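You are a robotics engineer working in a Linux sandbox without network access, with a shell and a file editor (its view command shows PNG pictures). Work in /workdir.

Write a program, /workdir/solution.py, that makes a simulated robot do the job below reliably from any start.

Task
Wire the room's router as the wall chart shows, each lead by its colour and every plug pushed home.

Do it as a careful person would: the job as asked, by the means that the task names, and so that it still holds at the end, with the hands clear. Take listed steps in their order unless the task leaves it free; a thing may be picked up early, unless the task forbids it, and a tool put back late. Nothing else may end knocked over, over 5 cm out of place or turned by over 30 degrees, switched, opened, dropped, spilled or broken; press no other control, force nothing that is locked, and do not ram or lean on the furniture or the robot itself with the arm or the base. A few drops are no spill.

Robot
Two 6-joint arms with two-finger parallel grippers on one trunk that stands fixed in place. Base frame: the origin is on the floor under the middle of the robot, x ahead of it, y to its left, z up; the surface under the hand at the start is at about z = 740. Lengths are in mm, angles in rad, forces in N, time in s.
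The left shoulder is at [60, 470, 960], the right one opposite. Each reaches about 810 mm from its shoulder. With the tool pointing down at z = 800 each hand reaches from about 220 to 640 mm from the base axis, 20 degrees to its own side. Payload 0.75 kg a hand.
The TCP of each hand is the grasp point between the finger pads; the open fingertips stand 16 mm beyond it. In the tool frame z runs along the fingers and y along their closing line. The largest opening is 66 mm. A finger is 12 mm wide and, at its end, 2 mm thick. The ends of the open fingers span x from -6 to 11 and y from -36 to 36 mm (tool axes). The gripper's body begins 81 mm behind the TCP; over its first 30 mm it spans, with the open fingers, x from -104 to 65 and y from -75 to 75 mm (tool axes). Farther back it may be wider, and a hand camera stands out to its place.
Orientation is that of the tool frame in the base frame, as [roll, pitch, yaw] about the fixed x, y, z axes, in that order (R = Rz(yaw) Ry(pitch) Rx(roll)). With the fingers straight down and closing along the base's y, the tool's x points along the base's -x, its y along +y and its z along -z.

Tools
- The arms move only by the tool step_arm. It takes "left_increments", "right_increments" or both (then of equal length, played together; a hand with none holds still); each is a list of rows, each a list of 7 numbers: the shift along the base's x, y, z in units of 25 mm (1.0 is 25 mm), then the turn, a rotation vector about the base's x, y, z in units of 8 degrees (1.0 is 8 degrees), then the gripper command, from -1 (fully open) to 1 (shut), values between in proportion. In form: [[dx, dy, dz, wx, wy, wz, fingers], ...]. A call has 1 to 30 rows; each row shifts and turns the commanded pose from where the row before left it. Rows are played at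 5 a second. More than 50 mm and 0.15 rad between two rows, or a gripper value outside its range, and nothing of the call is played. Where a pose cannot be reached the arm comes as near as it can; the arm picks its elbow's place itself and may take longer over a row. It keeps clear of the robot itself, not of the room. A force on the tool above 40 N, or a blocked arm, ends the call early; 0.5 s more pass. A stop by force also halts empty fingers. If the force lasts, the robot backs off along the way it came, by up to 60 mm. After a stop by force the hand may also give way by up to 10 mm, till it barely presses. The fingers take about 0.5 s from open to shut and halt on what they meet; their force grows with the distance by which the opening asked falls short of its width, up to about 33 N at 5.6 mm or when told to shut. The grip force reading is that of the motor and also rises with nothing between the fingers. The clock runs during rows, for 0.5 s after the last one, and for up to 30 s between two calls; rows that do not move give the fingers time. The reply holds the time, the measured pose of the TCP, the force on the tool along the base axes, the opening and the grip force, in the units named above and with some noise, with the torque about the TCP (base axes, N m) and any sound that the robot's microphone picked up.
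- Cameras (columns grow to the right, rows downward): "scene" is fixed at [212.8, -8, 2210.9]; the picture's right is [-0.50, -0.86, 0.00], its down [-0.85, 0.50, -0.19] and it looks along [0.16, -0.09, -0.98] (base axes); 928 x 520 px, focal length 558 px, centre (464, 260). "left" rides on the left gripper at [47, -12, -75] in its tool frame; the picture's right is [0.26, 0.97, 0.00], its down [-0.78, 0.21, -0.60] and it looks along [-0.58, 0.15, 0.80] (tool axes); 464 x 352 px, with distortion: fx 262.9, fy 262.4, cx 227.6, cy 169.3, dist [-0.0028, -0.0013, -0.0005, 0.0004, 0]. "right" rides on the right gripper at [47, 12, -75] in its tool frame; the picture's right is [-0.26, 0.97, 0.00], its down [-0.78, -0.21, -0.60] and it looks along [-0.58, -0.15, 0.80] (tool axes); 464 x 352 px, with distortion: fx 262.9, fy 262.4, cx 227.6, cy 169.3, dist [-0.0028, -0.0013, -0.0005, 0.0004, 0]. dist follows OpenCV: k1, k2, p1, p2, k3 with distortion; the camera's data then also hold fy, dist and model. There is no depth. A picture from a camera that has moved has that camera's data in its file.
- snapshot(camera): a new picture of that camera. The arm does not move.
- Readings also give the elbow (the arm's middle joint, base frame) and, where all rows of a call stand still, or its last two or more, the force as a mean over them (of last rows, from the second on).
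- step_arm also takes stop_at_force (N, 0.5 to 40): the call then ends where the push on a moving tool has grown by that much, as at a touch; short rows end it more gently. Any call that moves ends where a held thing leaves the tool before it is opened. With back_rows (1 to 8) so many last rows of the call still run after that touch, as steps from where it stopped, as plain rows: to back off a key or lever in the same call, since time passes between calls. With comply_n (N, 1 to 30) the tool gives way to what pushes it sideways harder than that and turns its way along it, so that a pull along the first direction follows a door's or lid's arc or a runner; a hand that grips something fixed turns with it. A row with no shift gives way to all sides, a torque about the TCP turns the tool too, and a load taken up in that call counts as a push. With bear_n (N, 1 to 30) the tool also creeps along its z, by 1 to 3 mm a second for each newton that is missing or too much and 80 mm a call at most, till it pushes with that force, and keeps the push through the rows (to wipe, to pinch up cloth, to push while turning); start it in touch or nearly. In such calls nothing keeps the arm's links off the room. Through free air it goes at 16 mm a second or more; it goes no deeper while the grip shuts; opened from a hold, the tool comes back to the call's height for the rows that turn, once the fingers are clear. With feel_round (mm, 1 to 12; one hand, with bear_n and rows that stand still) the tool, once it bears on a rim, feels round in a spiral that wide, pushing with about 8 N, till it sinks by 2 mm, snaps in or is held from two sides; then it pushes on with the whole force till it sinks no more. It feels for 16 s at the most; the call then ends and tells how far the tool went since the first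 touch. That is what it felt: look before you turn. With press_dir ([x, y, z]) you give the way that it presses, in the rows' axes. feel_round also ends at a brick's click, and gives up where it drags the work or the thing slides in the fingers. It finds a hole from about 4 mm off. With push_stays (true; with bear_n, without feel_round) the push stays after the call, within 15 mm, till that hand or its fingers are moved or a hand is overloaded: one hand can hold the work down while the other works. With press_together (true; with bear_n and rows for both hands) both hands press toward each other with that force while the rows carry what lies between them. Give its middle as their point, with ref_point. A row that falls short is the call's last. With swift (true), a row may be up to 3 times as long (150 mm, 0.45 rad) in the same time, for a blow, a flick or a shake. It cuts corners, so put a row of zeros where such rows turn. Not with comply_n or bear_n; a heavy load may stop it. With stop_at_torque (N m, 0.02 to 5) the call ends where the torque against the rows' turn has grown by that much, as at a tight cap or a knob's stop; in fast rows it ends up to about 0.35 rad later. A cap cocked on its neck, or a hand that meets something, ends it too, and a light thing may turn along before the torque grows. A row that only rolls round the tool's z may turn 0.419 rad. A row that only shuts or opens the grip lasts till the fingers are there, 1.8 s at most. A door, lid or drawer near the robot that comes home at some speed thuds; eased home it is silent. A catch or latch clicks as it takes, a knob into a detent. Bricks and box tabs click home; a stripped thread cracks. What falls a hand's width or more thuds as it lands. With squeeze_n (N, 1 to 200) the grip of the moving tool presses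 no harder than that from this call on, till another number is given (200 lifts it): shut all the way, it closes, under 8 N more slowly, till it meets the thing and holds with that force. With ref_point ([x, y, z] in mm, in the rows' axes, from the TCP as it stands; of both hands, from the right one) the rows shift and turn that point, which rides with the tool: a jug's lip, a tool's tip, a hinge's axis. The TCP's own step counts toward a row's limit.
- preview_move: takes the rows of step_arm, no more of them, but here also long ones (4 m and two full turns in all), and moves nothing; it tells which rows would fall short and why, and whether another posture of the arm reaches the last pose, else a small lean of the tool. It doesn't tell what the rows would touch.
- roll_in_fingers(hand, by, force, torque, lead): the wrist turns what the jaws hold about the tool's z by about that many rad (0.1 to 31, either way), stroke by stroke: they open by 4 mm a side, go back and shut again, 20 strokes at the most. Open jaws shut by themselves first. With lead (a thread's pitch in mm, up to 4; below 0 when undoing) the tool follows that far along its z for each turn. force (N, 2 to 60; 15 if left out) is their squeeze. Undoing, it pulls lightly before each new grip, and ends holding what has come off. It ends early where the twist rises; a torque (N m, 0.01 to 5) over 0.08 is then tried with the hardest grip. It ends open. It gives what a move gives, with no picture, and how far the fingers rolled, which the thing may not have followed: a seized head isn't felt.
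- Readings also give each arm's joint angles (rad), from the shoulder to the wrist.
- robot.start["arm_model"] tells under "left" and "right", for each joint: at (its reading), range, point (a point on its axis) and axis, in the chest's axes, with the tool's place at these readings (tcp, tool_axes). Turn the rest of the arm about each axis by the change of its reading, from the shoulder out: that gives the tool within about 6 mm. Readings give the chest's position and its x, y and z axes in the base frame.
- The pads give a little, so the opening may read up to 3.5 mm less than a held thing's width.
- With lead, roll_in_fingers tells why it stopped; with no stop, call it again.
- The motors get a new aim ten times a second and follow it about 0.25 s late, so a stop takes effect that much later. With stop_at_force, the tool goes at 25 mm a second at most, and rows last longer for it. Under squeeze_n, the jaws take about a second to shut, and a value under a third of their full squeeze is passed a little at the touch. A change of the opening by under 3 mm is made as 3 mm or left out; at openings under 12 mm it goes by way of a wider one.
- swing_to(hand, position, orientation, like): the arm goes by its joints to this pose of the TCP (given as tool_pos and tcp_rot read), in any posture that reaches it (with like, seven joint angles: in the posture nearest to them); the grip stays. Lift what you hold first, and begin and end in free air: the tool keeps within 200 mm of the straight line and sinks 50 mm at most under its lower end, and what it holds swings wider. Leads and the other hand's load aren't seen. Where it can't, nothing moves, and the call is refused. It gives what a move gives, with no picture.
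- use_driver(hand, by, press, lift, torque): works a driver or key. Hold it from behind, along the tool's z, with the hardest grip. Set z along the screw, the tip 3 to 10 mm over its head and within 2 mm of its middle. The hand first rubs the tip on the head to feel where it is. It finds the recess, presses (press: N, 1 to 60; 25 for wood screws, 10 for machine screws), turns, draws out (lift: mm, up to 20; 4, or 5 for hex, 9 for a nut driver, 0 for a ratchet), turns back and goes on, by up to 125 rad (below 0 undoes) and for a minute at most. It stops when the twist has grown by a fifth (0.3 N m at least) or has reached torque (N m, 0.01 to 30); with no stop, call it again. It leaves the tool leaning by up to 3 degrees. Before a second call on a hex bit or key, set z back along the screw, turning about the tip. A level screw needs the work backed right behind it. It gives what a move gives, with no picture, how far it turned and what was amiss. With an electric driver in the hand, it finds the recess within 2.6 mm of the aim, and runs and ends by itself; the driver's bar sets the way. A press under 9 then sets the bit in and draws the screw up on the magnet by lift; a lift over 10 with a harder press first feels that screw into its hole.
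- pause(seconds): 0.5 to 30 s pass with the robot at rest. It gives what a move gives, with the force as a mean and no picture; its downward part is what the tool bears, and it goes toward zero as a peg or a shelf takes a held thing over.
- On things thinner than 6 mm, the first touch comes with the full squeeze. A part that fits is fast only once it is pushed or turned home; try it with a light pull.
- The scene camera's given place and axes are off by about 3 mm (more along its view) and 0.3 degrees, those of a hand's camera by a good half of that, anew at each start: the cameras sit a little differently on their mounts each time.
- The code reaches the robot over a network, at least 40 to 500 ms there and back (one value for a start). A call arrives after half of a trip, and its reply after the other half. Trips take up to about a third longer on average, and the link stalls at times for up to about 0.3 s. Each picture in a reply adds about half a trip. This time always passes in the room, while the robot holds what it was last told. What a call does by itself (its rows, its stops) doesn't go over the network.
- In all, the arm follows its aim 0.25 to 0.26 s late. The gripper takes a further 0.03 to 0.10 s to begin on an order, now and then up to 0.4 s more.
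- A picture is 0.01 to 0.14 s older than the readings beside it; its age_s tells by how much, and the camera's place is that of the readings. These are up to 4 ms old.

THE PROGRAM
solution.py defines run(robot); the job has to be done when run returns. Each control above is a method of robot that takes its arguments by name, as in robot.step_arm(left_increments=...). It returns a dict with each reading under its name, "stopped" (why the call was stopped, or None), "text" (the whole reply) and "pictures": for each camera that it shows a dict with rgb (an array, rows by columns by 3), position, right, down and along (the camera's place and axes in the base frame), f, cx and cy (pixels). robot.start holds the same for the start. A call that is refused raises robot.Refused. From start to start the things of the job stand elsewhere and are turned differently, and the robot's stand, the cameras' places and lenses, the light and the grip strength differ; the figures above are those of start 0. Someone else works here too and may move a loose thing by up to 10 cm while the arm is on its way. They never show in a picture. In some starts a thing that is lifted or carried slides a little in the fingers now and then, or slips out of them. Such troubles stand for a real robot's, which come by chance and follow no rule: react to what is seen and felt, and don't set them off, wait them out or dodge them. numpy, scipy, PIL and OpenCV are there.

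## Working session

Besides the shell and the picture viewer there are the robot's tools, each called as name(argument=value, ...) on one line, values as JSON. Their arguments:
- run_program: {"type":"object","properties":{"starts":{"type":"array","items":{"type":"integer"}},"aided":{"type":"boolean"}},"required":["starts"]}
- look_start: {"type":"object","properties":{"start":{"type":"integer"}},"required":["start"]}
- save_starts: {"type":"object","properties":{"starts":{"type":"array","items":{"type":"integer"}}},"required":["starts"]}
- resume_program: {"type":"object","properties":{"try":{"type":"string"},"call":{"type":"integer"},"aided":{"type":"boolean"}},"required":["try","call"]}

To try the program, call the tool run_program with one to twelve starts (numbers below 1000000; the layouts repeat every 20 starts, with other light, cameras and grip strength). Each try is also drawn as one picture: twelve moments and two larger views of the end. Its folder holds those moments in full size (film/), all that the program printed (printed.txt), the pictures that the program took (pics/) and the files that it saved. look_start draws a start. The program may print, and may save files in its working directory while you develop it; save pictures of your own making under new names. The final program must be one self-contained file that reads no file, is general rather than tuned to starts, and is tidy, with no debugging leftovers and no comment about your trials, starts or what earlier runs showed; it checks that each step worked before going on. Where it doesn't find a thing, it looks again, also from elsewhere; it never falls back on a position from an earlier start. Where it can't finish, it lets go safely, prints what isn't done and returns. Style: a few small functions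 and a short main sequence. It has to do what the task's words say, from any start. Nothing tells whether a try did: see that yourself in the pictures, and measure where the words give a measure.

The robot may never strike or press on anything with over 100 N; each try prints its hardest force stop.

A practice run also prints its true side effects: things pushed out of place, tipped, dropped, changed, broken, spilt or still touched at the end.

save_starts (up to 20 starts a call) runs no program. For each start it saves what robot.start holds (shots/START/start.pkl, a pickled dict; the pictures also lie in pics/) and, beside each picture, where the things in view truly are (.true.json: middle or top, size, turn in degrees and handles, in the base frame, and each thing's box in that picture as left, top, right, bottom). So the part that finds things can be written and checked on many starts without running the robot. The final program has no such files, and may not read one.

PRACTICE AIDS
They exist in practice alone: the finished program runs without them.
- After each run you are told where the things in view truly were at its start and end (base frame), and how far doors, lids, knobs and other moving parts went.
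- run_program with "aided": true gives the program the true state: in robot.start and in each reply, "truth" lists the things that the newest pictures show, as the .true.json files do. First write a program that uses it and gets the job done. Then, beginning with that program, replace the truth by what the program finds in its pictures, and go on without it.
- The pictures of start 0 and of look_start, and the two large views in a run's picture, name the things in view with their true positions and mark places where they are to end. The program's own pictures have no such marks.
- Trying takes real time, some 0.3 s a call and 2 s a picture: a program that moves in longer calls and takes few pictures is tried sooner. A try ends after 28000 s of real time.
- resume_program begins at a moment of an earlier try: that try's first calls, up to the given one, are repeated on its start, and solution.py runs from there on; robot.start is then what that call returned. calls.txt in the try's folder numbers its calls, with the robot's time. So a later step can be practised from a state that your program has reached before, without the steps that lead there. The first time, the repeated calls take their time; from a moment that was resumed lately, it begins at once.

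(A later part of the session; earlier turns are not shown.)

```bash
cd /workdir; cat src/p1*.py src/p2*.py
```

```text
"""Wires the router as the wall chart shows.

Places are in the table frame unless said otherwise: the origin lies on the table under the middle of the
router's front, x runs into the devices, y to the left and z up. Lengths are in mm.
"""
from collections import Counter, namedtuple
from contextlib import suppress
from itertools import combinations

import cv2
import numpy as np
from scipy.ndimage import gaussian_filter1d
from scipy.optimize import least_squares
from scipy.signal import find_peaks
from scipy.sparse import coo_matrix, csgraph
from scipy.spatial.transform import Rotation

SIDE = {"left": 1, "right": -1}
X, Y, Z = np.eye(3)

# ---------------------------------------------------------------- the devices

Device = namedtuple("Device", "y width depth lettering")  # lettering: 1 light on dark, -1 dark on light
Socket = namedtuple("Socket", "device word y")
Label = namedtuple("Label", "socket centre up size")

DEVICES = {"data outlet": Device(345, 70, 70, -1), "power supply": Device(215, 70, 110, 1),
           "router": Device(0, 240, 130, -1), "access point": Device(-215, 72, 100, -1),
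           "TV receiver": Device(-360, 100, 120, 1)}
SOCKETS = [Socket("data outlet", "NET", 345), Socket("power supply", "DC", 215), Socket("router", "NET", 84),
           Socket("router", "DC", 28), Socket("router", "AP", -28), Socket("router", "TV", -84),
           Socket("access point", "AP", -215), Socket("TV receiver", "TV", -360)]
DEVICE_HEIGHT, SOCKET_HEIGHT = 62.4, 28.0
FRONT_LABELS = [Label(s, np.array([0, s.y, 51.6]), Z, 8.9) for s in SOCKETS]
TOP_LABELS = [Label(s, np.array([14.2, s.y, DEVICE_HEIGHT]), X, 11.0) for s in SOCKETS]

# Letter: (advance, outlines as x, y, x, y, ...) in hundredths of the letter's height.
GLYPHS = {
    "N": (105, [[71, 0, 28, 77, 28, 0, 10, 0, 10, 100, 34, 100, 77, 22, 77, 100, 95, 100, 95, 0]]),
    "E": (97, [[10, 0, 10, 100, 88, 100, 88, 84, 31, 84, 31, 59, 84, 59, 84, 43, 31, 43, 31, 16, 91, 16, 91, 0]]),
    "T": (89, [[55, 84, 55, 0, 34, 0, 34, 84, 2, 84, 2, 100, 87, 100, 87, 84]]),
    "D": (105, [[10, 0, 10, 100, 55, 100, 85, 87, 99, 51, 88, 17, 58, 0],
                [31, 16, 31, 84, 55, 83, 72, 72, 78, 51, 71, 27, 52, 16]]),
    "C": (105, [[56, 15, 73, 20, 83, 34, 101, 27, 84, 6, 56, -1, 19, 12, 6, 50, 19, 88, 56, 101, 84, 94, 100, 74,
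                 81, 69, 72, 81, 56, 85, 34, 76, 27, 50, 35, 24]]),
    "A": (105, [[80, 0, 72, 26, 33, 26, 25, 0, 4, 0, 40, 100, 65, 100, 101, 0], [52, 85, 38, 41, 67, 41]]),
    "P": (97, [[10, 0, 10, 100, 60, 100, 82, 92, 92, 68, 82, 44, 58, 35, 31, 35, 31, 0],
               [31, 51, 31, 84, 58, 83, 71, 68, 60, 52]]),
    "V": (97, [[59, 0, 38, 0, 1, 100, 23, 100, 49, 17, 74, 100, 96, 100]]),
}

# ---------------------------------------------------------------- arm geometry

UPPER_ARM, FOREARM, HAND = 305.94, 300.0, 200.0
FLANGE_TO_TOOL = np.array([[0, 0, 1.0], [0, 1, 0], [-1, 0, 0]])
# Outline of the open finger at +y as its camera sees it, in the tool frame: inner edge, tip, outer edge.
FINGER = np.array([[-14.0, 33, -52], [-3.5, 33, 17], [6.8, 33, 16.5], [6.8, 34.5, 16.5], [18, 61, -44]])


def turn(axis, angle):
    """Rotation matrix about the x, y or z axis (0, 1, 2)."""
    i, j = (axis + 1) % 3, (axis + 2) % 3
    m = np.eye(3)
    m[i, i] = m[j, j] = np.cos(angle)
    m[j, i], m[i, j] = np.sin(angle), -np.sin(angle)
    return m


def tool_axes(heading, tilt):
    """Fingers down, leaning by tilt towards the heading and closing across it (degrees)."""
    return turn(2, np.radians(heading)) @ turn(1, -np.radians(tilt)) @ np.diag([-1.0, 1, -1])


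def shoulder(hand):
    return np.array([60.0, 470 * SIDE[hand], 960])


def forward(hand, joints):
    """Place and axes of the tool in the base frame, and a point and direction of each joint's axis."""
    place, axes, hinges = shoulder(hand), np.eye(3), []
    for angle, axis, length in zip(joints, (2, 1, 1, 0, 1, 0), (0, UPPER_ARM, FOREARM, 0, 0, HAND)):
        hinges.append((place, axes[:, axis]))
        axes = axes @ turn(axis, angle)
        place = place + length * axes[:, 0]
    return place, axes @ FLANGE_TO_TOOL, hinges


def inverse(hand, place, axes):
    """Joint angles, elbow up, for a pose in the base frame; the arm is stretched out if it is too far."""
    wrist = place - HAND * axes[:, 2] - shoulder(hand)
    span = np.linalg.norm(wrist)
    waist, rise = np.arctan2(wrist[1], wrist[0]), np.arcsin(wrist[2] / span)
    upper = rise + np.arccos(min(1, (UPPER_ARM ** 2 + span ** 2 - FOREARM ** 2) / (2 * UPPER_ARM * span)))
    fore = rise - np.arccos(min(1, (FOREARM ** 2 + span ** 2 - UPPER_ARM ** 2) / (2 * FOREARM * span)))
    rest = (turn(2, waist) @ turn(1, -fore)).T @ axes @ FLANGE_TO_TOOL.T
    return np.r_[waist, -upper, upper - fore, Rotation.from_matrix(rest).as_euler("XYX")]


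def read_pose(reply, hand):
    return np.array(reply[hand + "_tool_pos"], float), Rotation.from_euler("xyz", reply[hand + "_tcp_rot"]).as_matrix()


def camera_pose(picture):
    return np.array(picture["position"], float), np.array([picture[k] for k in ("right", "down", "along")], float).T


# ---------------------------------------------------------------- calibration

class Calibration:
    """Where the table frame lies for one arm, and how far its joint readings and its camera's mount are off."""
    EXPECTED = np.r_[525, 0, 740, np.zeros(12)]
    SPREAD = np.r_[12, 300, 3, np.radians([1.2, 0.6, 0.7, 1.7, 1.7, 3]), 2, 2, 2, np.radians([0.25, 0.25, 0.25])]

    def __init__(self, hand, start):
        self.hand = hand
        self.values = self.EXPECTED.copy()
        self.origin, self.offsets, self.mount_shift, self.mount_turn = np.split(self.values, [3, 9, 12])
        self.sightings = {}  # for each viewpoint: the view, points in the table frame, their pixels
        self.fingertips = None  # a view, points in the tool frame, their pixels
        self.white = np.full(3, 180.0)  # the table's colour in this camera
        place, axes = read_pose(start, hand)
        eye, eye_axes = camera_pose(start["pictures"][hand])
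        self.mount = axes.T @ (eye - place), axes.T @ eye_axes

    def tool(self, joints):
        """True pose of the tool at these joint readings."""
        place, axes, _ = forward(self.hand, joints + self.offsets)
        return place - self.origin, axes

    def joints(self, place, axes):
        """Joint readings at which the tool truly has this pose."""
        return inverse(self.hand, place + self.origin, axes) - self.offsets

    def eye(self):
        """True pose of the camera in the tool frame."""
        return self.mount[0] + self.mount_shift, cv2.Rodrigues(self.mount_turn)[0] @ self.mount[1]

    def add(self, view, points, found):
        """Takes in that these points appear at the found places; a newer view from nearby replaces an older one."""
        cell = tuple(np.round(forward(self.hand, view.joints)[0] / 60))
        self.sightings[cell] = view, np.array(points), view.project(found)
        self.fit()

    def fit(self):
        def misfit(scaled):
            self.values[:] = self.EXPECTED + scaled * self.SPREAD
            tip_view, tips, tip_pixels = self.fingertips
            seen = [view.project(points) - pixels for view, points, pixels in self.sightings.values()]
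            seen = np.concatenate(seen + [tip_view.project_held(tips) - tip_pixels]).ravel() / 0.4
            return np.r_[seen / (1 + seen ** 2 / 4) ** 0.25, scaled]

        misfit(least_squares(misfit, (self.values - self.EXPECTED) / self.SPREAD, method="lm", ftol=1e-4).x)


class View:
    """A picture of a hand's camera, placed by the calibration as it now stands."""

    def __init__(self, calibration, picture):
        self.calibration = calibration
        self.rgb = np.asarray(picture["rgb"], np.float32)
        self.grey = self.rgb.mean(axis=2)
        self.focal = np.array([picture["f"], picture.get("fy", picture["f"])])
        self.centre = np.array([picture["cx"], picture["cy"]])
        self.dist = np.array(picture.get("dist", np.zeros(5)), float)
        eye, eye_axes = camera_pose(picture)
        mount, mount_axes = calibration.mount
        axes = eye_axes @ mount_axes.T
        self.joints = inverse(calibration.hand, eye - axes @ mount, axes)

    def pose(self):
        place, axes = self.calibration.tool(self.joints)
        eye, eye_axes = self.calibration.eye()
        return place + axes @ eye, axes @ eye_axes

    def pixels(self, points, place, axes):
        rays = (np.asarray(points, float) - place) @ axes
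        flat = np.clip(rays[..., :2] / np.maximum(rays[..., 2:], 1), -2, 2)
        square = (flat ** 2).sum(axis=-1, keepdims=True)
        k1, k2, p1, p2, k3 = self.dist
        tangent = np.array([p2, p1])
        radial = 1 + square * (k1 + square * (k2 + square * k3)) + 2 * (flat * tangent).sum(axis=-1, keepdims=True)
        return self.centre + self.focal * (flat * radial + square * tangent)

    def project(self, points):
        return self.pixels(points, *self.pose())

    def project_held(self, points):
        """Pixels of points given in the tool frame."""
        return self.pixels(points, *self.calibration.eye())

    def fingers(self):
        return [self.project_held(FINGER * [1, side, 1]) for side in (1, -1)]

    def clear(self):
        """1 where the picture is not hidden by the open fingers."""
        hidden = np.zeros(self.grey.shape, np.uint8)
        for outline in self.fingers():
            ends = [outline[tip] + 4 * (outline[end] - outline[tip]) for end, tip in ((-1, -2), (0, 1))]
            cv2.fillPoly(hidden, [np.round(np.vstack([outline, ends])).astype(np.int32)], 1)
        return 1.0 - cv2.dilate(hidden, np.ones((9, 9))).astype(np.float32)

    def sample(self, image, points):
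        return cv2.remap(image, self.project(points).astype(np.float32), None, cv2.INTER_LINEAR)


def grid(centre, across, down, half_width, half_height, step):
    """Points of a plane as rows and columns of a picture."""
    columns, rows = (np.arange(-round(half / step), round(half / step) + 1) * step for half in (half_width, half_height))
    return centre + columns[None, :, None] * across + rows[:, None, None] * down


def draw(outlines, shape):
    """Filled outlines (pixels) with soft edges."""
    fine = np.zeros((shape[0] * 8, shape[1] * 8), np.uint8)
    cv2.fillPoly(fine, [np.round(np.asarray(o) * 8 + 3.5).astype(np.int32) for o in outlines], 255)
    return cv2.resize(fine, shape[::-1], interpolation=cv2.INTER_AREA).astype(np.float32) / 255


def peak(scores):
    """Best score and its place (column, row) from the map's middle, between the pixels; 0 if it is on the rim."""
    row, column = np.unravel_index(scores.argmax(), scores.shape)
    place = np.array([column, row]) - (np.array(scores.shape[::-1]) - 1) / 2
    if not (0 < row < scores.shape[0] - 1 and 0 < column < scores.shape[1] - 1):
        return 0.0, place
    for i, (a, b, c) in enumerate((scores[row, column - 1:column + 2], scores[row - 1:row + 2, column])):
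        place[i] += (a - c) / (2 * (a - 2 * b + c) - 1e-9)
    return float(scores[row, column]), place


def sight_fingertips(views):
    """Adds both fingertips, which stay dark in all pictures of one hand, to the calibration."""
    view = views[0]
    brightest = np.max([v.grey for v in views], axis=0)
    pixels = []
    for outline in view.fingers():
        tip = outline[1:3].mean(axis=0)
        column, row = np.round(tip).astype(int)
        patch = brightest[row - 40:row + 41, column - 40:column + 41]
        dark, light = np.percentile(patch, [10, 60])
        shape = cv2.GaussianBlur(draw([outline - [column - 22, row - 22]], (45, 45)), (0, 0), 0.8)
        shade = np.clip((light - patch) / (light - dark), 0.2, 0.8).astype(np.float32)
        score, shift = peak(cv2.matchTemplate(shade, shape, cv2.TM_CCOEFF_NORMED))
        if score < 0.85:
            return False
        pixels.append(tip + shift)
    tips = FINGER[1:3].mean(axis=0) * np.array([[1, 1, 1], [1, -1, 1]])
    view.calibration.fingertips = view, tips, np.array(pixels)
    view.calibration.fit()
    return True


def word_picture(word, height):
    """The word, so many pixels high, in the middle of a narrow margin."""
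    outlines, pen = [], 0
    for letter in word:
        advance, shapes = GLYPHS[letter]
        outlines += [np.reshape(shape, (-1, 2)) + [pen, 0] for shape in shapes]
        pen += advance
    half = np.round(np.array([pen / 2 + 15, 75]) * height / 100).astype(int)
    return draw([(o - [pen / 2, 50]) * [1, -1] * height / 100 + half for o in outlines], tuple(2 * half[::-1] + 1))


def word_scores(view, points, label, step):
    """How well the label's word matches at each place of a plane, whatever shadows fall on it."""
    patch = np.log(view.sample(view.grey, points) + 8) * DEVICES[label.socket.device].lettering
    stroke = 2 * round(0.22 * label.size / step) + 1
    ink = cv2.morphologyEx(patch, cv2.MORPH_TOPHAT, np.ones((stroke, stroke)))
    blur = 0.8 / np.maximum(label_scale(view, label), 0.3) / step
    word = cv2.GaussianBlur(word_picture(label.socket.word, label.size / step), (0, 0), blur[0], sigmaY=blur[1])
    return cv2.matchTemplate(ink, word, cv2.TM_CCOEFF_NORMED)


def label_scale(view, label):
    """Pixels to the mm, across and up the label."""
    middle, *beside = view.project(label.centre + np.array([0 * Y, Y, label.up]))
    return np.linalg.norm(beside - middle, axis=1)


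def find_label(view, label, reach):
    """Where on its face the label appears, if it does within reach of its place."""
    step = 0.4
    points = grid(label.centre, -Y, -label.up, reach + label.size * 1.7, reach + label.size * 0.8, step)
    score, shift = peak(word_scores(view, points, label, step))
    return label.centre - step * (shift[0] * Y + shift[1] * label.up) if score > 0.7 else None


def sight_labels(view):
    """Adds the labels that are in plain sight to the calibration, and tells how many they were."""
    clear, seen = view.clear(), []
    for label in FRONT_LABELS + TOP_LABELS:
        face = grid(label.centre, Y, label.up, label.size * 0.55 * len(label.socket.word), label.size * 0.6, 2)
        if label_scale(view, label).min() * label.size > 5 and view.sample(clear, face).min() > 0.99:
            found = find_label(view, label, 12)
            if found is not None:
                seen.append((label.centre, found))
    if seen:
        view.calibration.add(view, *zip(*seen))
    return len(seen)


def find_row(view):
    """Seeks the row of labels on the devices' tops, wherever it stands to the side, and fits the calibration."""
    step, best = 1.0, (0, [])
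    for skew in np.radians([-6, -3, 0, 3, 6]):
        across, down = -turn(2, skew)[:, 1], -turn(2, skew)[:, 0]
        pivot = np.array([TOP_LABELS[0].centre[0], view.pose()[0][1], DEVICE_HEIGHT])
        maps = []
        for label in TOP_LABELS:
            centre = pivot - across * (label.centre[1] - pivot[1])
            points = grid(centre, across, down, 380, 70, step)
            scores = word_scores(view, points, label._replace(centre=pivot), step)
            top, left = (np.array(points.shape[:2]) - scores.shape) // 2
            scores = np.pad(scores, ((top, top), (left, left))) * (view.sample(view.clear(), points) > 0.99)
            maps.append((label, points, scores))
        votes = sum(np.maximum(cv2.dilate(scores, np.ones((7, 15))) - 0.5, 0) for _, _, scores in maps)
        row, column = np.unravel_index(votes.argmax(), votes.shape)
        if votes.max() > best[0]:
            near = np.s_[max(row - 3, 0):row + 4, max(column - 7, 0):column + 8]
            best = votes.max(), [(label.centre, points[near].reshape(-1, 3)[scores[near].argmax()])
                                 for label, points, scores in maps if scores[near].max() > 0.62]
    if len(best[1]) < 3:
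        return False
    view.calibration.add(view, *zip(*best[1]))
    return True
# ---------------------------------------------------------------- finding plugs

Plug = namedtuple("Plug", "colour place heading score")  # place: the middle of its body; heading: of its nose, degrees
Shape = namedtuple("Shape", "half_length width nose")

COLOURS = ("blue", "green", "yellow", "black")
LYING_HEIGHT = 7.0
TABLE_FRONT, TABLE_LEFT, TABLE_RIGHT = -290, 455, -440


def shape_of(colour):
    return Shape(15, 14, 10) if colour == "black" else Shape(14, 16, 14)


def box(low, high):
    return np.array(np.meshgrid(*zip(low, high))).reshape(3, -1).T


def cone(*rings):
    """Points round the x axis, for each (x, radius)."""
    angles = np.linspace(0, 2 * np.pi, 12, endpoint=False)
    return np.array([[x, radius * np.cos(a), radius * np.sin(a)] for x, radius in rings for a in angles])


def plug_solids(colour):
    """Body, sleeve and the start of the cable; then the nose and more cable, which may look like anything."""
    half, width, nose = shape_of(colour)
    body = cone((-half, 6.9), (half, 6.9)) if colour == "black" else box((-half, -7.8, -6.8), (half, 7.8, 6.8))
    return ([body, cone((-half, 4), (-half - 11, 2.6)), cone((-half - 11, 2), (-half - 22, 2))],
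            [cone((half + 2.5, 3), (half + nose, 3)), cone((-half - 22, 4), (-half - 30, 4))])


def device_solids(margin):
    return [box((-margin, d.y - d.width / 2 - margin, 0), (d.depth, d.y + d.width / 2 + margin, DEVICE_HEIGHT))
            for d in DEVICES.values()]


def table_pixels(view, also_hidden=()):
    """1 where neither fingers nor devices nor the given solids stand before the table."""
    hidden = np.zeros(view.grey.shape, np.uint8)
    for solid in [*device_solids(1), *also_hidden]:
        cv2.fillConvexPoly(hidden, cv2.convexHull(np.round(view.project(solid)).astype(np.int32)), 1)
    return view.clear() * (1 - hidden)


def balance_white(view):
    spots = grid(np.array([-140, 0, 0]), Y, X, 430, 130, 8)
    table = view.sample(view.rgb, spots)[view.sample(table_pixels(view), spots) > 0.99]
    if len(table) > 100:
        view.calibration.white = np.median(table, axis=0)


def colour_maps(view):
    """For each colour of lead, how much each pixel looks like it; a plug stands out from the table by about 1."""
    red, green, blue = np.log(cv2.GaussianBlur(view.rgb, (0, 0), 0.6) / view.calibration.white + 0.05).transpose(2, 0, 1)
    tints = {"blue": (blue - red - 0.25) / 0.5, "green": (green - np.maximum(red, blue) - 0.1) / 0.3,
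             "yellow": (np.minimum(red, green + 0.15) - blue - 0.35) / 0.5}
    maps = {colour: np.clip(tint, 0, 1).astype(np.float32) for colour, tint in tints.items()}
    maps["black"] = (np.max([red, green, blue], axis=0) / -1.3).astype(np.float32)
    return maps


def evidence(view, also_hidden=()):
    """For each colour its map, and the pixels that count: those that nothing hides, not even another lead."""
    maps, seen = colour_maps(view), table_pixels(view, also_hidden)
    others = {colour: np.max([maps[c] for c in COLOURS if c not in (colour, "black")], axis=0) for colour in COLOURS}
    return {colour: (maps[colour], seen * (others[colour] < 0.5)) for colour in COLOURS}


def slopes(image):
    smooth = cv2.GaussianBlur(image, (0, 0), 0.8)
    return np.dstack([cv2.Sobel(smooth, cv2.CV_32F, 1, 0, scale=0.125), cv2.Sobel(smooth, cv2.CV_32F, 0, 1, scale=0.125)])


def plug_edges(colour, place, heading, eye, step):
    """The edges of a plug as seen from the eye, on the level plane through its place."""
    half = round(52 / step)
    drawn = []
    for solids in plug_solids(colour):
        layers = []
        for solid in solids:
            rays = place + solid @ turn(2, np.radians(heading)).T - eye
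            flat = eye + rays * (place[2] - eye[2]) / rays[:, 2:] - place
            layers.append(draw([cv2.convexHull((half - flat[:, 1::-1] / step).astype(np.float32))], (2 * half + 1,) * 2))
        drawn.append(np.max(layers, axis=0))
    edges = slopes(drawn[0]) * (1 - drawn[1] * (1 - drawn[0]))[..., None]
    return edges / np.linalg.norm(edges, axis=2).sum()


def fit_plug(view, colour, maps, place, headings, step, reach, trust=0.0):
    """The plug that fits best within reach of a place, at one of the headings.

    Its score is the share of its edges that are seen, less the trust in that place for each square mm off it.
    """
    eye = view.pose()[0]
    tint, seen = (view.sample(m, grid(place, -Y, -X, 52 + reach, 52 + reach, step)) for m in maps)
    edges = slopes(tint)
    edges *= seen[..., None] / np.hypot(np.linalg.norm(edges, axis=2, keepdims=True), 0.06)
    plugs = []
    for heading in headings:
        scores = cv2.matchTemplate(edges, plug_edges(colour, place, heading, eye, step), cv2.TM_CCORR)
        squares = ((np.arange(len(scores)) - (len(scores) - 1) / 2) * step) ** 2
        score, shift = peak(scores - trust * np.add.outer(squares, squares))
        plugs.append(Plug(colour, place - step * np.r_[shift[::-1], 0], (heading + 180) % 360 - 180, score))
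    return max(plugs, key=lambda plug: plug.score)


def find_plugs(view, colours, also_hidden=()):
    """The plugs of these colours that lie on the table in plain sight."""
    spots = grid(np.array([-125, (TABLE_LEFT + TABLE_RIGHT) / 2, LYING_HEIGHT]), -Y, -X,
                 (TABLE_LEFT - TABLE_RIGHT) / 2, 165, 2)
    maps, plugs = evidence(view, also_hidden), []
    for colour in colours:
        tint, seen = (view.sample(m, spots) for m in maps[colour])
        bulk = cv2.blur(cv2.morphologyEx(tint * seen, cv2.MORPH_TOPHAT, np.ones((15, 15))) * seen, (6, 6))
        for _ in range(10):
            row, column = np.unravel_index(bulk.argmax(), bulk.shape)
            if bulk[row, column] < 0.45:
                break
            cv2.circle(bulk, (int(column), int(row)), 9, 0, -1)
            rough = fit_plug(view, colour, maps[colour], spots[row, column], np.arange(-180, 180, 12), 1.6, 18)
            if rough.score > 0.4:
                headings = rough.heading + np.add.outer([0, 180], np.arange(-8, 9, 2)).ravel()
                plugs.append(fit_plug(view, colour, maps[colour], rough.place, headings, 0.8, 6))
    return distinct([plug for plug in plugs if plug.score > 0.5])


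def distinct(plugs):
    """The best sighting of each plug, best first."""
    kept = []
    for plug in sorted(plugs, key=lambda p: -p.score):
        if not any(k.colour == plug.colour and distance(k.place, plug.place) < 20 for k in kept):
            kept.append(plug)
    return kept


def distance(a, b):
    return float(np.linalg.norm(np.subtract(a, b)[:2]))
```

```bash
cd /workdir; cat src/p3*.py src/p5*.py
```

```text
# ---------------------------------------------------------------- moving

OPEN, NARROW = 66.0, 28.0


class Setback(Exception):
    """A step did not work out; the table is looked over anew."""


class Arm:
    """One arm. Its joints are soft and stick, so the command has to lead the readings."""
    SLACK = np.array([0.0015, 0.0155, 0.009, 0.002, 0.003, 0.001])  # rad that a moving joint trails its command
    STIFFNESS = np.array([78, 350, 300, 62, 150, 12]) * 1000  # N mm / rad

    def __init__(self, robot, hand):
        self.robot, self.hand = robot, hand
        self.calibration = Calibration(hand, robot.start)
        self.joints = inverse(hand, *read_pose(robot.start, hand))
        self.lead = np.zeros(6)
        self.opening = self.width = OPEN
        self.force = np.zeros(3)
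        self.sounds = []

    def pose(self):
        return self.calibration.tool(self.joints)

    def held(self, point):
        """Where a point of the tool frame is."""
        place, axes = self.pose()
        return place + axes @ point

    def reaches(self, place, axes):
        """Whether the pose can be had with the elbow and the wrist well bent."""
        _, lift, elbow, roll, wrist, spin = self.calibration.joints(place, axes)
        return lift < -0.19 and 0.42 < elbow < 2.45 and 0.33 < wrist < 2.0 and abs(roll) < 1.9 and abs(spin) < 2.7

    def send(self, *changes, pace=30, rest=1):
        """Changes the commanded joint angles leg by leg, the tool going straight and at most so many mm a row."""
        rows = []
        for change in changes:
            aim = self.joints + self.lead
            (here, axes, _), (there, new_axes, _) = forward(self.hand, aim), forward(self.hand, aim + change)
            whole = np.r_[(there - here) / 25, Rotation.from_matrix(new_axes @ axes.T).as_rotvec(degrees=True) / 8]
            count = 1 + int(np.pi / 2 * max(np.linalg.norm(whole[:3]) * 25 / pace, np.linalg.norm(whole[3:]) / 0.9))
            shares = [*np.diff(-np.cos(np.linspace(0, np.pi, count + 1))) / 2, *[0] * rest]
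            rows += [[*(whole * share).tolist(), 1 - 2 * self.opening / OPEN] for share in shares]
            self.lead = self.lead + change
        for first in range(0, len(rows), 30):
            try:
                self.take(self.robot.step_arm(**{self.hand + "_increments": rows[first:first + 30]}))
            except self.robot.Refused as refusal:
                self.lead = np.zeros(6)
                raise Setback(f"a move of the {self.hand} arm was refused: {refusal}")

    def take(self, reply):
        joints = inverse(self.hand, *read_pose(reply, self.hand))
        self.lead, self.joints = self.lead - (joints - self.joints), joints
        self.width, self.force = reply[self.hand + "_width"], np.array(reply[self.hand + "_ft_force"])
        self.sounds += [line for line in reply["text"].splitlines() if line.startswith("heard")]
        if reply["stopped"]:
            self.lead = np.zeros(6)
            raise Setback(f"the {self.hand} arm was stopped: {reply['stopped']}")

    def step_to(self, place, axes, pace=30):
        """One go at a pose in free air, with each joint's slack taken up; none is turned back for a trifle."""
        way = self.calibration.joints(place, axes) - self.joints
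        idle = (way * self.lead < 0) & (abs(way) < self.SLACK / 8)
        self.send(np.where(idle, 0, way + np.sign(way) * self.SLACK - self.lead), pace=pace)

    def move(self, place, axes, pace=30, within=8.0):
        """Goes to a pose, with further goes while it is not within so many mm and nothing bears the hand."""
        for _ in range(3):
            self.step_to(place, axes, pace)
            if self.force[2] > 7:
                break
            self.lead = np.clip(self.lead, -self.SLACK, self.SLACK)
            if np.linalg.norm(self.pose()[0] - place) < within:
                break

    def glide(self, places, axes):
        """Goes through places along a line. The joints' slack is averaged on the way, so no jolt is chased."""
        self.step_to(places[0], axes, pace=8)
        slack = self.lead
        for count, place in enumerate(places[1:], 2):
            self.send(self.calibration.joints(place, axes) - self.joints + slack - self.lead, pace=5)
            slack = slack + (self.lead - slack) / count
            LOG("   glide", self.pose()[0] - place, self.force)

    def shove(self, point, line, axes, force):
        """Pushes a held point along a line in x with about this force, and eases off; returns the x that it is at."""
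        place, now, hinges = forward(self.hand, self.joints + self.calibration.offsets)
        motion = np.array([np.r_[np.cross(axis, place + now @ point - pivot), axis] for pivot, axis in hinges]).T
        slack = np.sign(np.linalg.solve(motion, np.eye(6)[0])) * self.SLACK
        way = self.calibration.joints(np.r_[self.held(point)[0], line[1:]] - axes @ point, axes) - self.joints
        give = motion[0] / self.STIFFNESS
        with suppress(Setback):  # a firm push may count as a blocked arm
            self.send(way + slack + force * give - self.lead, (4 - force) * give, pace=14, rest=3)
        LOG("   push", force, self.held(point) - line, self.force)
        return self.held(point)[0]

    def relax(self):
        """Takes the command back to where the arm is, so that it no longer presses."""
        self.send(-self.lead, pace=10)

    def grip(self, opening):
        self.opening = opening
        self.send(np.zeros(6), rest=4)

    def picture(self):
        return View(self.calibration, self.robot.snapshot(camera=self.hand)["pictures"][self.hand])

    def look(self):
        """A picture with the fingers open, which also refines the calibration."""
        view = self.picture()
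        sight_labels(view)
        balance_white(view)
        return view
# ---------------------------------------------------------------- handling a plug

PAD = np.array([1.5, 0, 16.5])  # the middle of the fingers' ends, in the tool frame
WATCHED = np.array([-22, 0, 90])  # where a thing shows well between the open fingers, in the tool frame
AERIALS = box((78, -245, 0), (220, -185, 145))
CARRY_HEIGHT = 70
SEARCH = [(0, -0.3), (0, -1.9), (0, 1.3), (1.5, -0.3), (-1.5, -0.3), (0, -3.5), (0, 2.9)]  # y and z round a socket


class Grasp:
    """A way to hold a plug from above and behind: by a place along it (from its body's middle) and at a tilt."""

    def __init__(self, arm, plug, along, tilt):
        self.arm, self.plug, self.along, self.tilt = arm, plug, along, tilt
        self.colour, self.shape = plug.colour, shape_of(plug.colour)
        self.level = tool_axes(0, tilt)
        ends = 2.0 + 5.5 * abs(np.sin(np.radians(tilt)))  # their height over the table
        self.body = PAD - self.level.T @ [along, 0, ends - LYING_HEIGHT]  # the body's middle in the tool frame

    def pose(self, place, heading=0):
        """The tool's pose when the plug is at this place."""
        axes = tool_axes(heading, self.tilt)
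        return place - axes @ self.body, axes

    def watch_pose(self):
        axes = tool_axes(self.plug.heading, self.tilt)
        return self.plug.place - axes @ WATCHED, axes

    def nose(self):
        return self.body + self.level.T @ X * (self.shape.half_length + self.shape.nose)

    def can_hold_at(self, place, heading=0):
        pose = self.pose(place, heading)
        return self.arm.reaches(*pose) and clears_devices(*pose, NARROW)

    def can_take(self):
        return (self.can_hold_at(self.plug.place, self.plug.heading)
                and self.arm.reaches(*self.watch_pose()) and clears_devices(*self.watch_pose(), OPEN))

    def check(self):
        by_body = self.along > -self.shape.half_length
        if not (-3.5 < self.arm.width - self.shape.width < 1 if by_body else 1 < self.arm.width < 10):
            raise Setback(f"the fingers are {self.arm.width} mm apart, so the {self.colour} plug is not between them")


def clears_devices(place, axes, opening):
    """Whether the fingers and the gripper's body keep off the devices."""
    slices = [(16.5 - h, -4 - 0.16 * h, 7 + 0.25 * h, opening / 2 + 2 + 0.45 * h) for h in range(0, 51, 10)]
    slices += [(z, -22, 30, opening / 2 + 50) for z in (-42, -60)] + [(z, -104, 65, 75) for z in (-81, -111)]
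    hand = np.array([[x, share * side, z] for z, *xs, side in slices for x in xs for share in np.linspace(-1, 1, 7)])
    points = place + hand @ axes.T
    return not any(((points > solid.min(axis=0)) & (points < solid.max(axis=0) + 4 * Z)).all(axis=1).any()
                   for solid in [*device_solids(3), AERIALS])


def come_down(grasp, place, heading, heights=(26, 12, 4, 0)):
    """Lowers the hand in ever shorter steps, so that it lands gently and where it should."""
    place, axes = grasp.pose(place, heading)
    slope = Z - 0.3 * turn(2, np.radians(heading))[:, 0]
    for height in heights:
        grasp.arm.move(place + height * slope, axes, pace=4 + height / 2, within=4 + height / 8)
        LOG("   down", height, axes.T @ (grasp.arm.pose()[0] - place - height * slope), grasp.arm.force)
        if grasp.arm.force[2] > 7:
            return grasp.arm.relax()


def clasp(grasp, plug):
    """Brings the fingers down on both sides of the plug and shuts them."""
    arm = grasp.arm
    arm.opening = NARROW
    come_down(grasp, plug.place, plug.heading)
    arm.grip(0)
    grasp.check()
    place, axes = arm.pose()
    grasp.body = axes.T @ (plug.place - place) * [1, 0, 1]
    LOG("took", arm.width, grasp.body)


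def carry(grasp, spot, heading=0):
    """Takes the held plug over the other leads to above a spot."""
    here, axes = grasp.arm.pose()
    lifted = np.array([min(here[0] - 10, -50), here[1], grasp.pose(LYING_HEIGHT * Z)[0][2] + CARRY_HEIGHT])
    grasp.arm.move(lifted, axes, pace=20, within=15)
    grasp.arm.move(*grasp.pose(np.r_[spot[:2], LYING_HEIGHT + CARRY_HEIGHT], heading), pace=20, within=15)


def let_go(arm):
    """Opens the fingers and draws them off what they held."""
    arm.grip(max(arm.opening, NARROW))
    place, axes = arm.pose()
    arm.move(place + 30 * Z - 10 * axes[:, 2], axes, pace=15, within=15)
    arm.opening = OPEN
    arm.move(place + 70 * Z - 30 * axes[:, 2], axes, within=15)


def settle(grasp, spot):
    """Lets the held plug lie down flat on a bare spot of the table, between the fingers, and grips it anew."""
    arm = grasp.arm
    grasp.body = Grasp(arm, grasp.plug, grasp.along, grasp.tilt).body
    come_down(grasp, spot, 0, heights=(26, 13, 5))
    arm.grip(grasp.shape.width + 4)
    come_down(grasp, spot, 0, heights=[0])
    arm.grip(0)
    grasp.check()
    place, axes = arm.pose()
    grasp.body = axes.T @ (np.r_[arm.held(grasp.body)[:2], LYING_HEIGHT] - place) * [1, 0, 1]
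    arm.move(*grasp.pose(spot + 26 * Z), pace=10)


def hold_before(grasp, mouth, gap):
    """Brings the plug's nose to so many mm before a socket's mouth."""
    grasp.arm.move(mouth + gap * (0.08 * Z - X) - grasp.level @ grasp.nose(), grasp.level, pace=gap / 2, within=6)


def line_up(grasp, socket):
    """Sees exactly where the plug sits in the grip, with the table behind it, and returns the socket's mouth."""
    arm, label = grasp.arm, FRONT_LABELS[SOCKETS.index(socket)]
    mouth = np.array([0, socket.y, SOCKET_HEIGHT])
    hold_before(grasp, mouth, 58)
    grasp.check()
    view = arm.picture()
    tint = colour_maps(view)[grasp.colour]
    plug = fit_plug(view, grasp.colour, (tint, np.ones_like(tint)), arm.held(grasp.body), [0], 0.4, 14, 0.001)
    LOG("held", plug.place - arm.held(grasp.body), round(plug.score, 2))
    if plug.score < 0.35:
        raise Setback(f"the {grasp.colour} plug does not sit well between the fingers")
    grasp.body = grasp.body + arm.pose()[1].T @ (plug.place - arm.held(grasp.body))
    for gap in (34, 21):
        hold_before(grasp, mouth, gap)
    found = find_label(arm.picture(), label, 4)
    LOG("label", None if found is None else found - label.centre)
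    return mouth if found is None else mouth + found - label.centre


def push_home(grasp, line):
    """Pushes harder each time, as long as the nose seems to be in the socket; tells whether it has snapped in."""
    arm, heard = grasp.arm, len(grasp.arm.sounds)
    for force, least_depth in ((14, 1.5), (21, 3), (24, 3.5), (27, 0)):
        depth = arm.shove(grasp.nose(), line, grasp.level, force)
        snapped = any("snap" in sound for sound in arm.sounds[heard:])
        astray = np.linalg.norm((arm.held(grasp.nose()) - line)[1:]) > 2.5
        if snapped or astray or not least_depth < depth < grasp.shape.nose + 3:
            break
    LOG("pushed", force, arm.held(grasp.nose()) - line, arm.force, arm.sounds[heard:])
    arm.relax()
    return snapped


def insert(grasp, socket, offsets):
    """Tries the socket at these offsets (y, z) from where it is seen; tells whether the plug has gone home."""
    for offset in offsets:
        aim = line_up(grasp, socket) + np.r_[0, offset]
        grasp.arm.glide([aim + x * X - grasp.level @ grasp.nose() for x in (-15, -11, -7, -3, 3)], grasp.level)
        LOG("poke", offset, grasp.arm.held(grasp.nose()) - aim)
        if push_home(grasp, aim):
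            return True
        grasp.arm.move(aim - 22 * X - grasp.level @ grasp.nose(), grasp.level, pace=8)
    return False
```

```bash
cd /workdir; cat src/p6*.py src/z_dev.py
```

```text
# ---------------------------------------------------------------- looking over the table

WALL = 255  # its x
TABLE = grid(np.array([-160, (TABLE_LEFT + TABLE_RIGHT) / 2, 3.0]), Y, X, (TABLE_LEFT - TABLE_RIGHT) / 2 + 40, 200, 2)


def home_of(colour, socket):
    return np.array([-shape_of(colour).half_length, socket.y, SOCKET_HEIGHT])


def rest(arm):
    """Lifts the hand out of the way, to its own side."""
    place = np.array([360, 360 * SIDE[arm.hand], 960]) - arm.calibration.origin
    if np.linalg.norm(arm.pose()[0] - place) > 30:
        arm.move(place, tool_axes(0, 5), pace=40, within=20)


def find_bearings(arm):
    """Looks at the devices from several places until the arm knows where it stands."""
    views = []
    for y, height in ((200, 1000), (60, 1000), (20, 940), (330, 980), (130, 920)):
        arm.move(np.array([400, y * SIDE[arm.hand], height]) - arm.calibration.origin, tool_axes(0, 30), pace=40)
        views.append(arm.picture())
        if len(views) > 1 and sight_fingertips(views) and any(find_row(view) for view in views[::-1]):
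            break
    else:
        return False
    for view in views:
        sight_labels(view)
    for wanted, tilt in ((80, 25), (300, 12)):
        socket = min(SOCKETS, key=lambda s: abs(s.y + arm.calibration.origin[1] - wanted * SIDE[arm.hand]))
        arm.move(np.array([-90, socket.y, 85]), tool_axes(0, tilt), pace=40)
        arm.look()
    return True


def chart_colours(view):
    """The colours of the lines that run down from the chart's eight sockets, from left to right, if all show."""
    wall = grid(np.array([WALL, 0, 270]), -Y, -Z, 330, 150, 1)
    ink = -np.log(view.sample(view.rgb, wall).min(axis=2) + 8)
    lines = cv2.erode(cv2.morphologyEx(ink, cv2.MORPH_TOPHAT, np.ones((1, 17))), np.ones((15, 1)))
    tints = {colour: cv2.blur(view.sample(tint, wall), (3, 15)) for colour, tint in colour_maps(view).items()}
    tints["black"][:] = 0.2
    votes = Counter()
    for row, line in enumerate(lines * view.sample(view.clear(), wall)):
        colours = [max(COLOURS, key=lambda c: tints[c][row, column]) for column in find_peaks(line, 0.35, distance=12)[0]]
        runs = [tuple(colours[first:first + len(SOCKETS)]) for first in range(len(colours))]
        votes.update(run for run in runs if sorted(run) == sorted(2 * COLOURS) and run[0] != "black" != run[-1])
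    LOG("chart", votes.most_common(3))
    return next((colours for colours, count in votes.most_common(1) if count > 12), None)


def read_chart(place):
    """For each colour the two sockets that the wall chart joins; it shows the sockets in the order of the row."""
    for x, y, height, tilt in ((-170, 0, 250, 35), (-200, 40, 280, 35), (-200, -40, 280, 35), (-130, 0, 230, 45)):
        arm = place.use(place.side_of(y))
        arm.move(np.array([x, y, height]), tool_axes(8 * SIDE[arm.hand], tilt), pace=40, within=20)
        colours = chart_colours(arm.look())
        if colours:
            return {colour: [s for s, c in zip(SOCKETS, colours) if c == colour] for colour in COLOURS}
    return {}


class Workplace:
    """The two arms, of which one works at a time, and what is known to be plugged in."""

    def __init__(self, robot):
        self.arms = {hand: Arm(robot, hand) for hand in SIDE}
        self.wiring = {}  # colour: its two sockets, the left one first
        self.plugged = {}  # socket: the colour of the plug that was put to it
        self.checked = set()  # the sockets whose plugs were then found to be home
        self.last_seen = {colour: [] for colour in COLOURS}  # the y of each loose plug

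    def use(self, arm):
        for other in self.arms.values():
            if other is not arm:
                rest(other)
        return arm

    def side_of(self, y):
        """The arm on whose side of the robot this y lies."""
        return self.arms["left" if y + self.arms["left"].calibration.origin[1] > 0 else "right"]

    def hidden(self):
        """The bodies of the plugs that are home."""
        return [home_of(colour, socket) + box((-26, -11, -10), (16, 11, 10)) for socket, colour in self.plugged.items()]

    def survey(self, low, high, tilt=0, beside=()):
        """Views of the table from y = low to high, except from where the given ones were taken."""
        low, high = max(low - 10, TABLE_RIGHT + 40), min(high + 10, TABLE_LEFT - 40)
        stops = np.linspace(low, high, 1 + int(np.ceil((high - low) / 125)))
        stops = [y for y in stops if all(abs(view.pose()[0][1] - y) > 55 for view in beside)]
        views = []
        for arm in sorted(self.arms.values(), key=lambda a: SIDE[a.hand] * a.pose()[0][1]):
            own = [y for y in stops if self.side_of(y) is arm]
            for y in sorted(own, key=lambda y: SIDE[arm.hand] * y):
                self.use(arm).move(np.array([-175 + 4 * tilt, y, 200]), tool_axes(0, tilt), pace=45, within=20)
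                views.append(arm.look())
        return views


# sense: 1 if the upper lead passes to the lower one's left; shares: how far along each of the two the crossing lies
Crossing = namedtuple("Crossing", "upper lower sense shares")


def on_table(image, points):
    """The values of a map of the table at these points."""
    return cv2.remap(image, ((points - TABLE[0, 0])[..., 1::-1] / 2).astype(np.float32), None, cv2.INTER_LINEAR)


class Clutter:
    """Maps of the table that show where each lead lies, as far as the views do."""

    def __init__(self, views, hidden):
        total, seen = {colour: 0 for colour in COLOURS}, 0
        for view in views:
            visible = view.sample(table_pixels(view, hidden), TABLE)
            seen = seen + visible
            for colour, tint in colour_maps(view).items():
                tint = view.sample(tint, TABLE)
                if colour == "black":
                    tint = np.clip(cv2.morphologyEx(tint * visible, cv2.MORPH_TOPHAT, np.ones((11, 11))) * 3 - 1.2, 0, 1)
                total[colour] = total[colour] + tint * visible
        self.maps = {colour: total[colour] / np.maximum(seen, 0.5) for colour in COLOURS}
        self.maps["black"] *= 1 - cv2.dilate(np.max([self.maps[c] for c in COLOURS if c != "black"], axis=0), None)
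        self.unseen = (seen < 0.5).astype(np.float32)

    def share(self, but, place, heading, half_length, half_width):
        """The share of a rectangle that leads of other colours cover; what was not seen counts a little."""
        along, across, _ = turn(2, np.radians(heading)).T
        points = grid(place, across, along, half_width, half_length, 2)
        taken = [on_table(self.maps[colour], points) for colour in COLOURS if colour != but]
        return float(np.max(taken + [0.1 * on_table(self.unseen, points)], axis=0).mean())

    def trace(self, plugs):
        """The course of a lead from one plug to the other: the cheapest way over the cells that show its colour."""
        unknown = np.maximum(self.unseen, TABLE[..., 0] < TABLE_FRONT - 15)
        toll = 1 / (0.002 + np.clip(self.maps[plugs[0].colour], 0.12 * unknown, 0.6) ** 2).ravel()
        cells, width = TABLE.reshape(-1, 3), TABLE.shape[1]
        here = np.arange(len(cells) - width - 1).repeat(4)
        there = here + np.resize([1, width - 1, width, width + 1], len(here))
        tolls = (toll[here] + toll[there]) * np.linalg.norm(cells[here] - cells[there], axis=1)
        first, last = (np.linalg.norm(cells - plug.place, axis=1).argmin() for plug in plugs)
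        graph = coo_matrix((tolls, (here, there)), (len(cells), len(cells))).tocsr()
        onward = csgraph.dijkstra(graph, directed=False, indices=last, return_predecessors=True)[1]
        course = [first]
        while course[-1] != last:
            course.append(onward[course[-1]])
        return gaussian_filter1d(cells[course], 3, axis=0, mode="nearest")

    def unbroken(self, colour, course, index):
        """How much of a cable shows at its thinnest near a point of its course, as a share of its usual width."""
        if colour == "black":
            return 0.47  # other cables are dark as well, so only their gaps tell
        near = np.s_[max(index - 9, 0):index + 10]
        across = np.cross(Z, np.gradient(course, axis=0))[near]
        strip = course[near, None] + np.arange(-3, 3.1, 0.5)[:, None] * across[:, None]
        widths = on_table(self.maps[colour], strip).sum(axis=1)
        return widths.min() / max(np.median(widths), 1)

    def crossings(self, courses):
        """Where the leads cross; the one that shows no gap there lies on top."""
        found = []
        for pair in combinations(courses, 2):
            a, b = (courses[colour] for colour in pair)
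            beside_a = np.cross(np.diff(a, axis=0)[:, None], b - a[:-1, None])[..., 2] > 0
            beside_b = np.cross(np.diff(b, axis=0), a[:, None] - b[:-1])[..., 2] > 0
            for i, j in np.argwhere(np.diff(beside_a, axis=1) & np.diff(beside_b, axis=0)):
                way = 1 if self.unbroken(pair[0], a, i) > self.unbroken(pair[1], b, j) else -1
                found.append(Crossing(*pair[::way], way if beside_a[i, j] else -way, (i / len(a), j / len(b))[::way]))
        return found
import pickle, traceback
np.set_printoptions(precision=1, suppress=True, linewidth=200, legacy="1.25")
_L = []; _T = []
def LOG(*a):
    _T.append(f"[{_R.n} {_R.t:.0f}] " + " ".join(str(x) for x in a).replace("array", ""))
class _Stop(BaseException): pass
class _Proxy:
    n = 0; t = 0
    def __init__(s, robot): s.robot = robot; s.start = robot.start; s.Refused = robot.Refused
    def __getattr__(s, name):
        def call(**kw):
            if s.n > 2000: raise _Stop()
            r = getattr(s.robot, name)(**kw); s.n += 1
            s.t = float(r["text"].split("time: ")[1].split()[0]) if "time: " in r["text"] else s.t
            k = {a: b for a, b in r.items() if a != "pictures"}
            if r.get("pictures"): k["pictures"] = {h: dict(p, rgb=None) for h, p in r["pictures"].items()}
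            k["call"] = (name, kw); k["cal"] = {h: c.values.copy() for h, c in _C.items()}; k["white"] = {h: c.white for h, c in _C.items()}; _L.append(k)
            ex = [l for l in r["text"].split("\n") if not any(l.startswith(q) for q in ("left", "right", "time", "chest", "taken", "stops so far")) or "reach" in l]
            if ex: LOG("TEXT", ex)
            return r
        return call
_C = {}
_ci = Calibration.__init__
def _init(s, hand, start): _ci(s, hand, start); _C[hand] = s
Calibration.__init__ = _init
_print = print
def print(*a): LOG("PRINT", *a)
_run = run
def run(robot):
    global _R
    _R = _Proxy(robot)
    try: _run(_R)
    except BaseException: LOG("EXC", traceback.format_exc())
    open("log.txt", "w").write("\n".join(_T) + "\n"); pickle.dump(_L, open("log.pkl", "wb"))
    pickle.dump({k: ({h: dict(p, rgb=None) for h, p in v.items()} if k == "pictures" else v) for k, v in robot.start.items()}, open("st.pkl", "wb"))
    _print("snaps", sum("pushed" in l and "snap" in l for l in _T), "pokes", sum("] poke" in l for l in _T), "plans", sum("PLAN" in l for l in _T), "prints", sum("PRINT" in l for l in _T), "exc", sum("EXC" in l for l in _T), "calls", _R.n)
```

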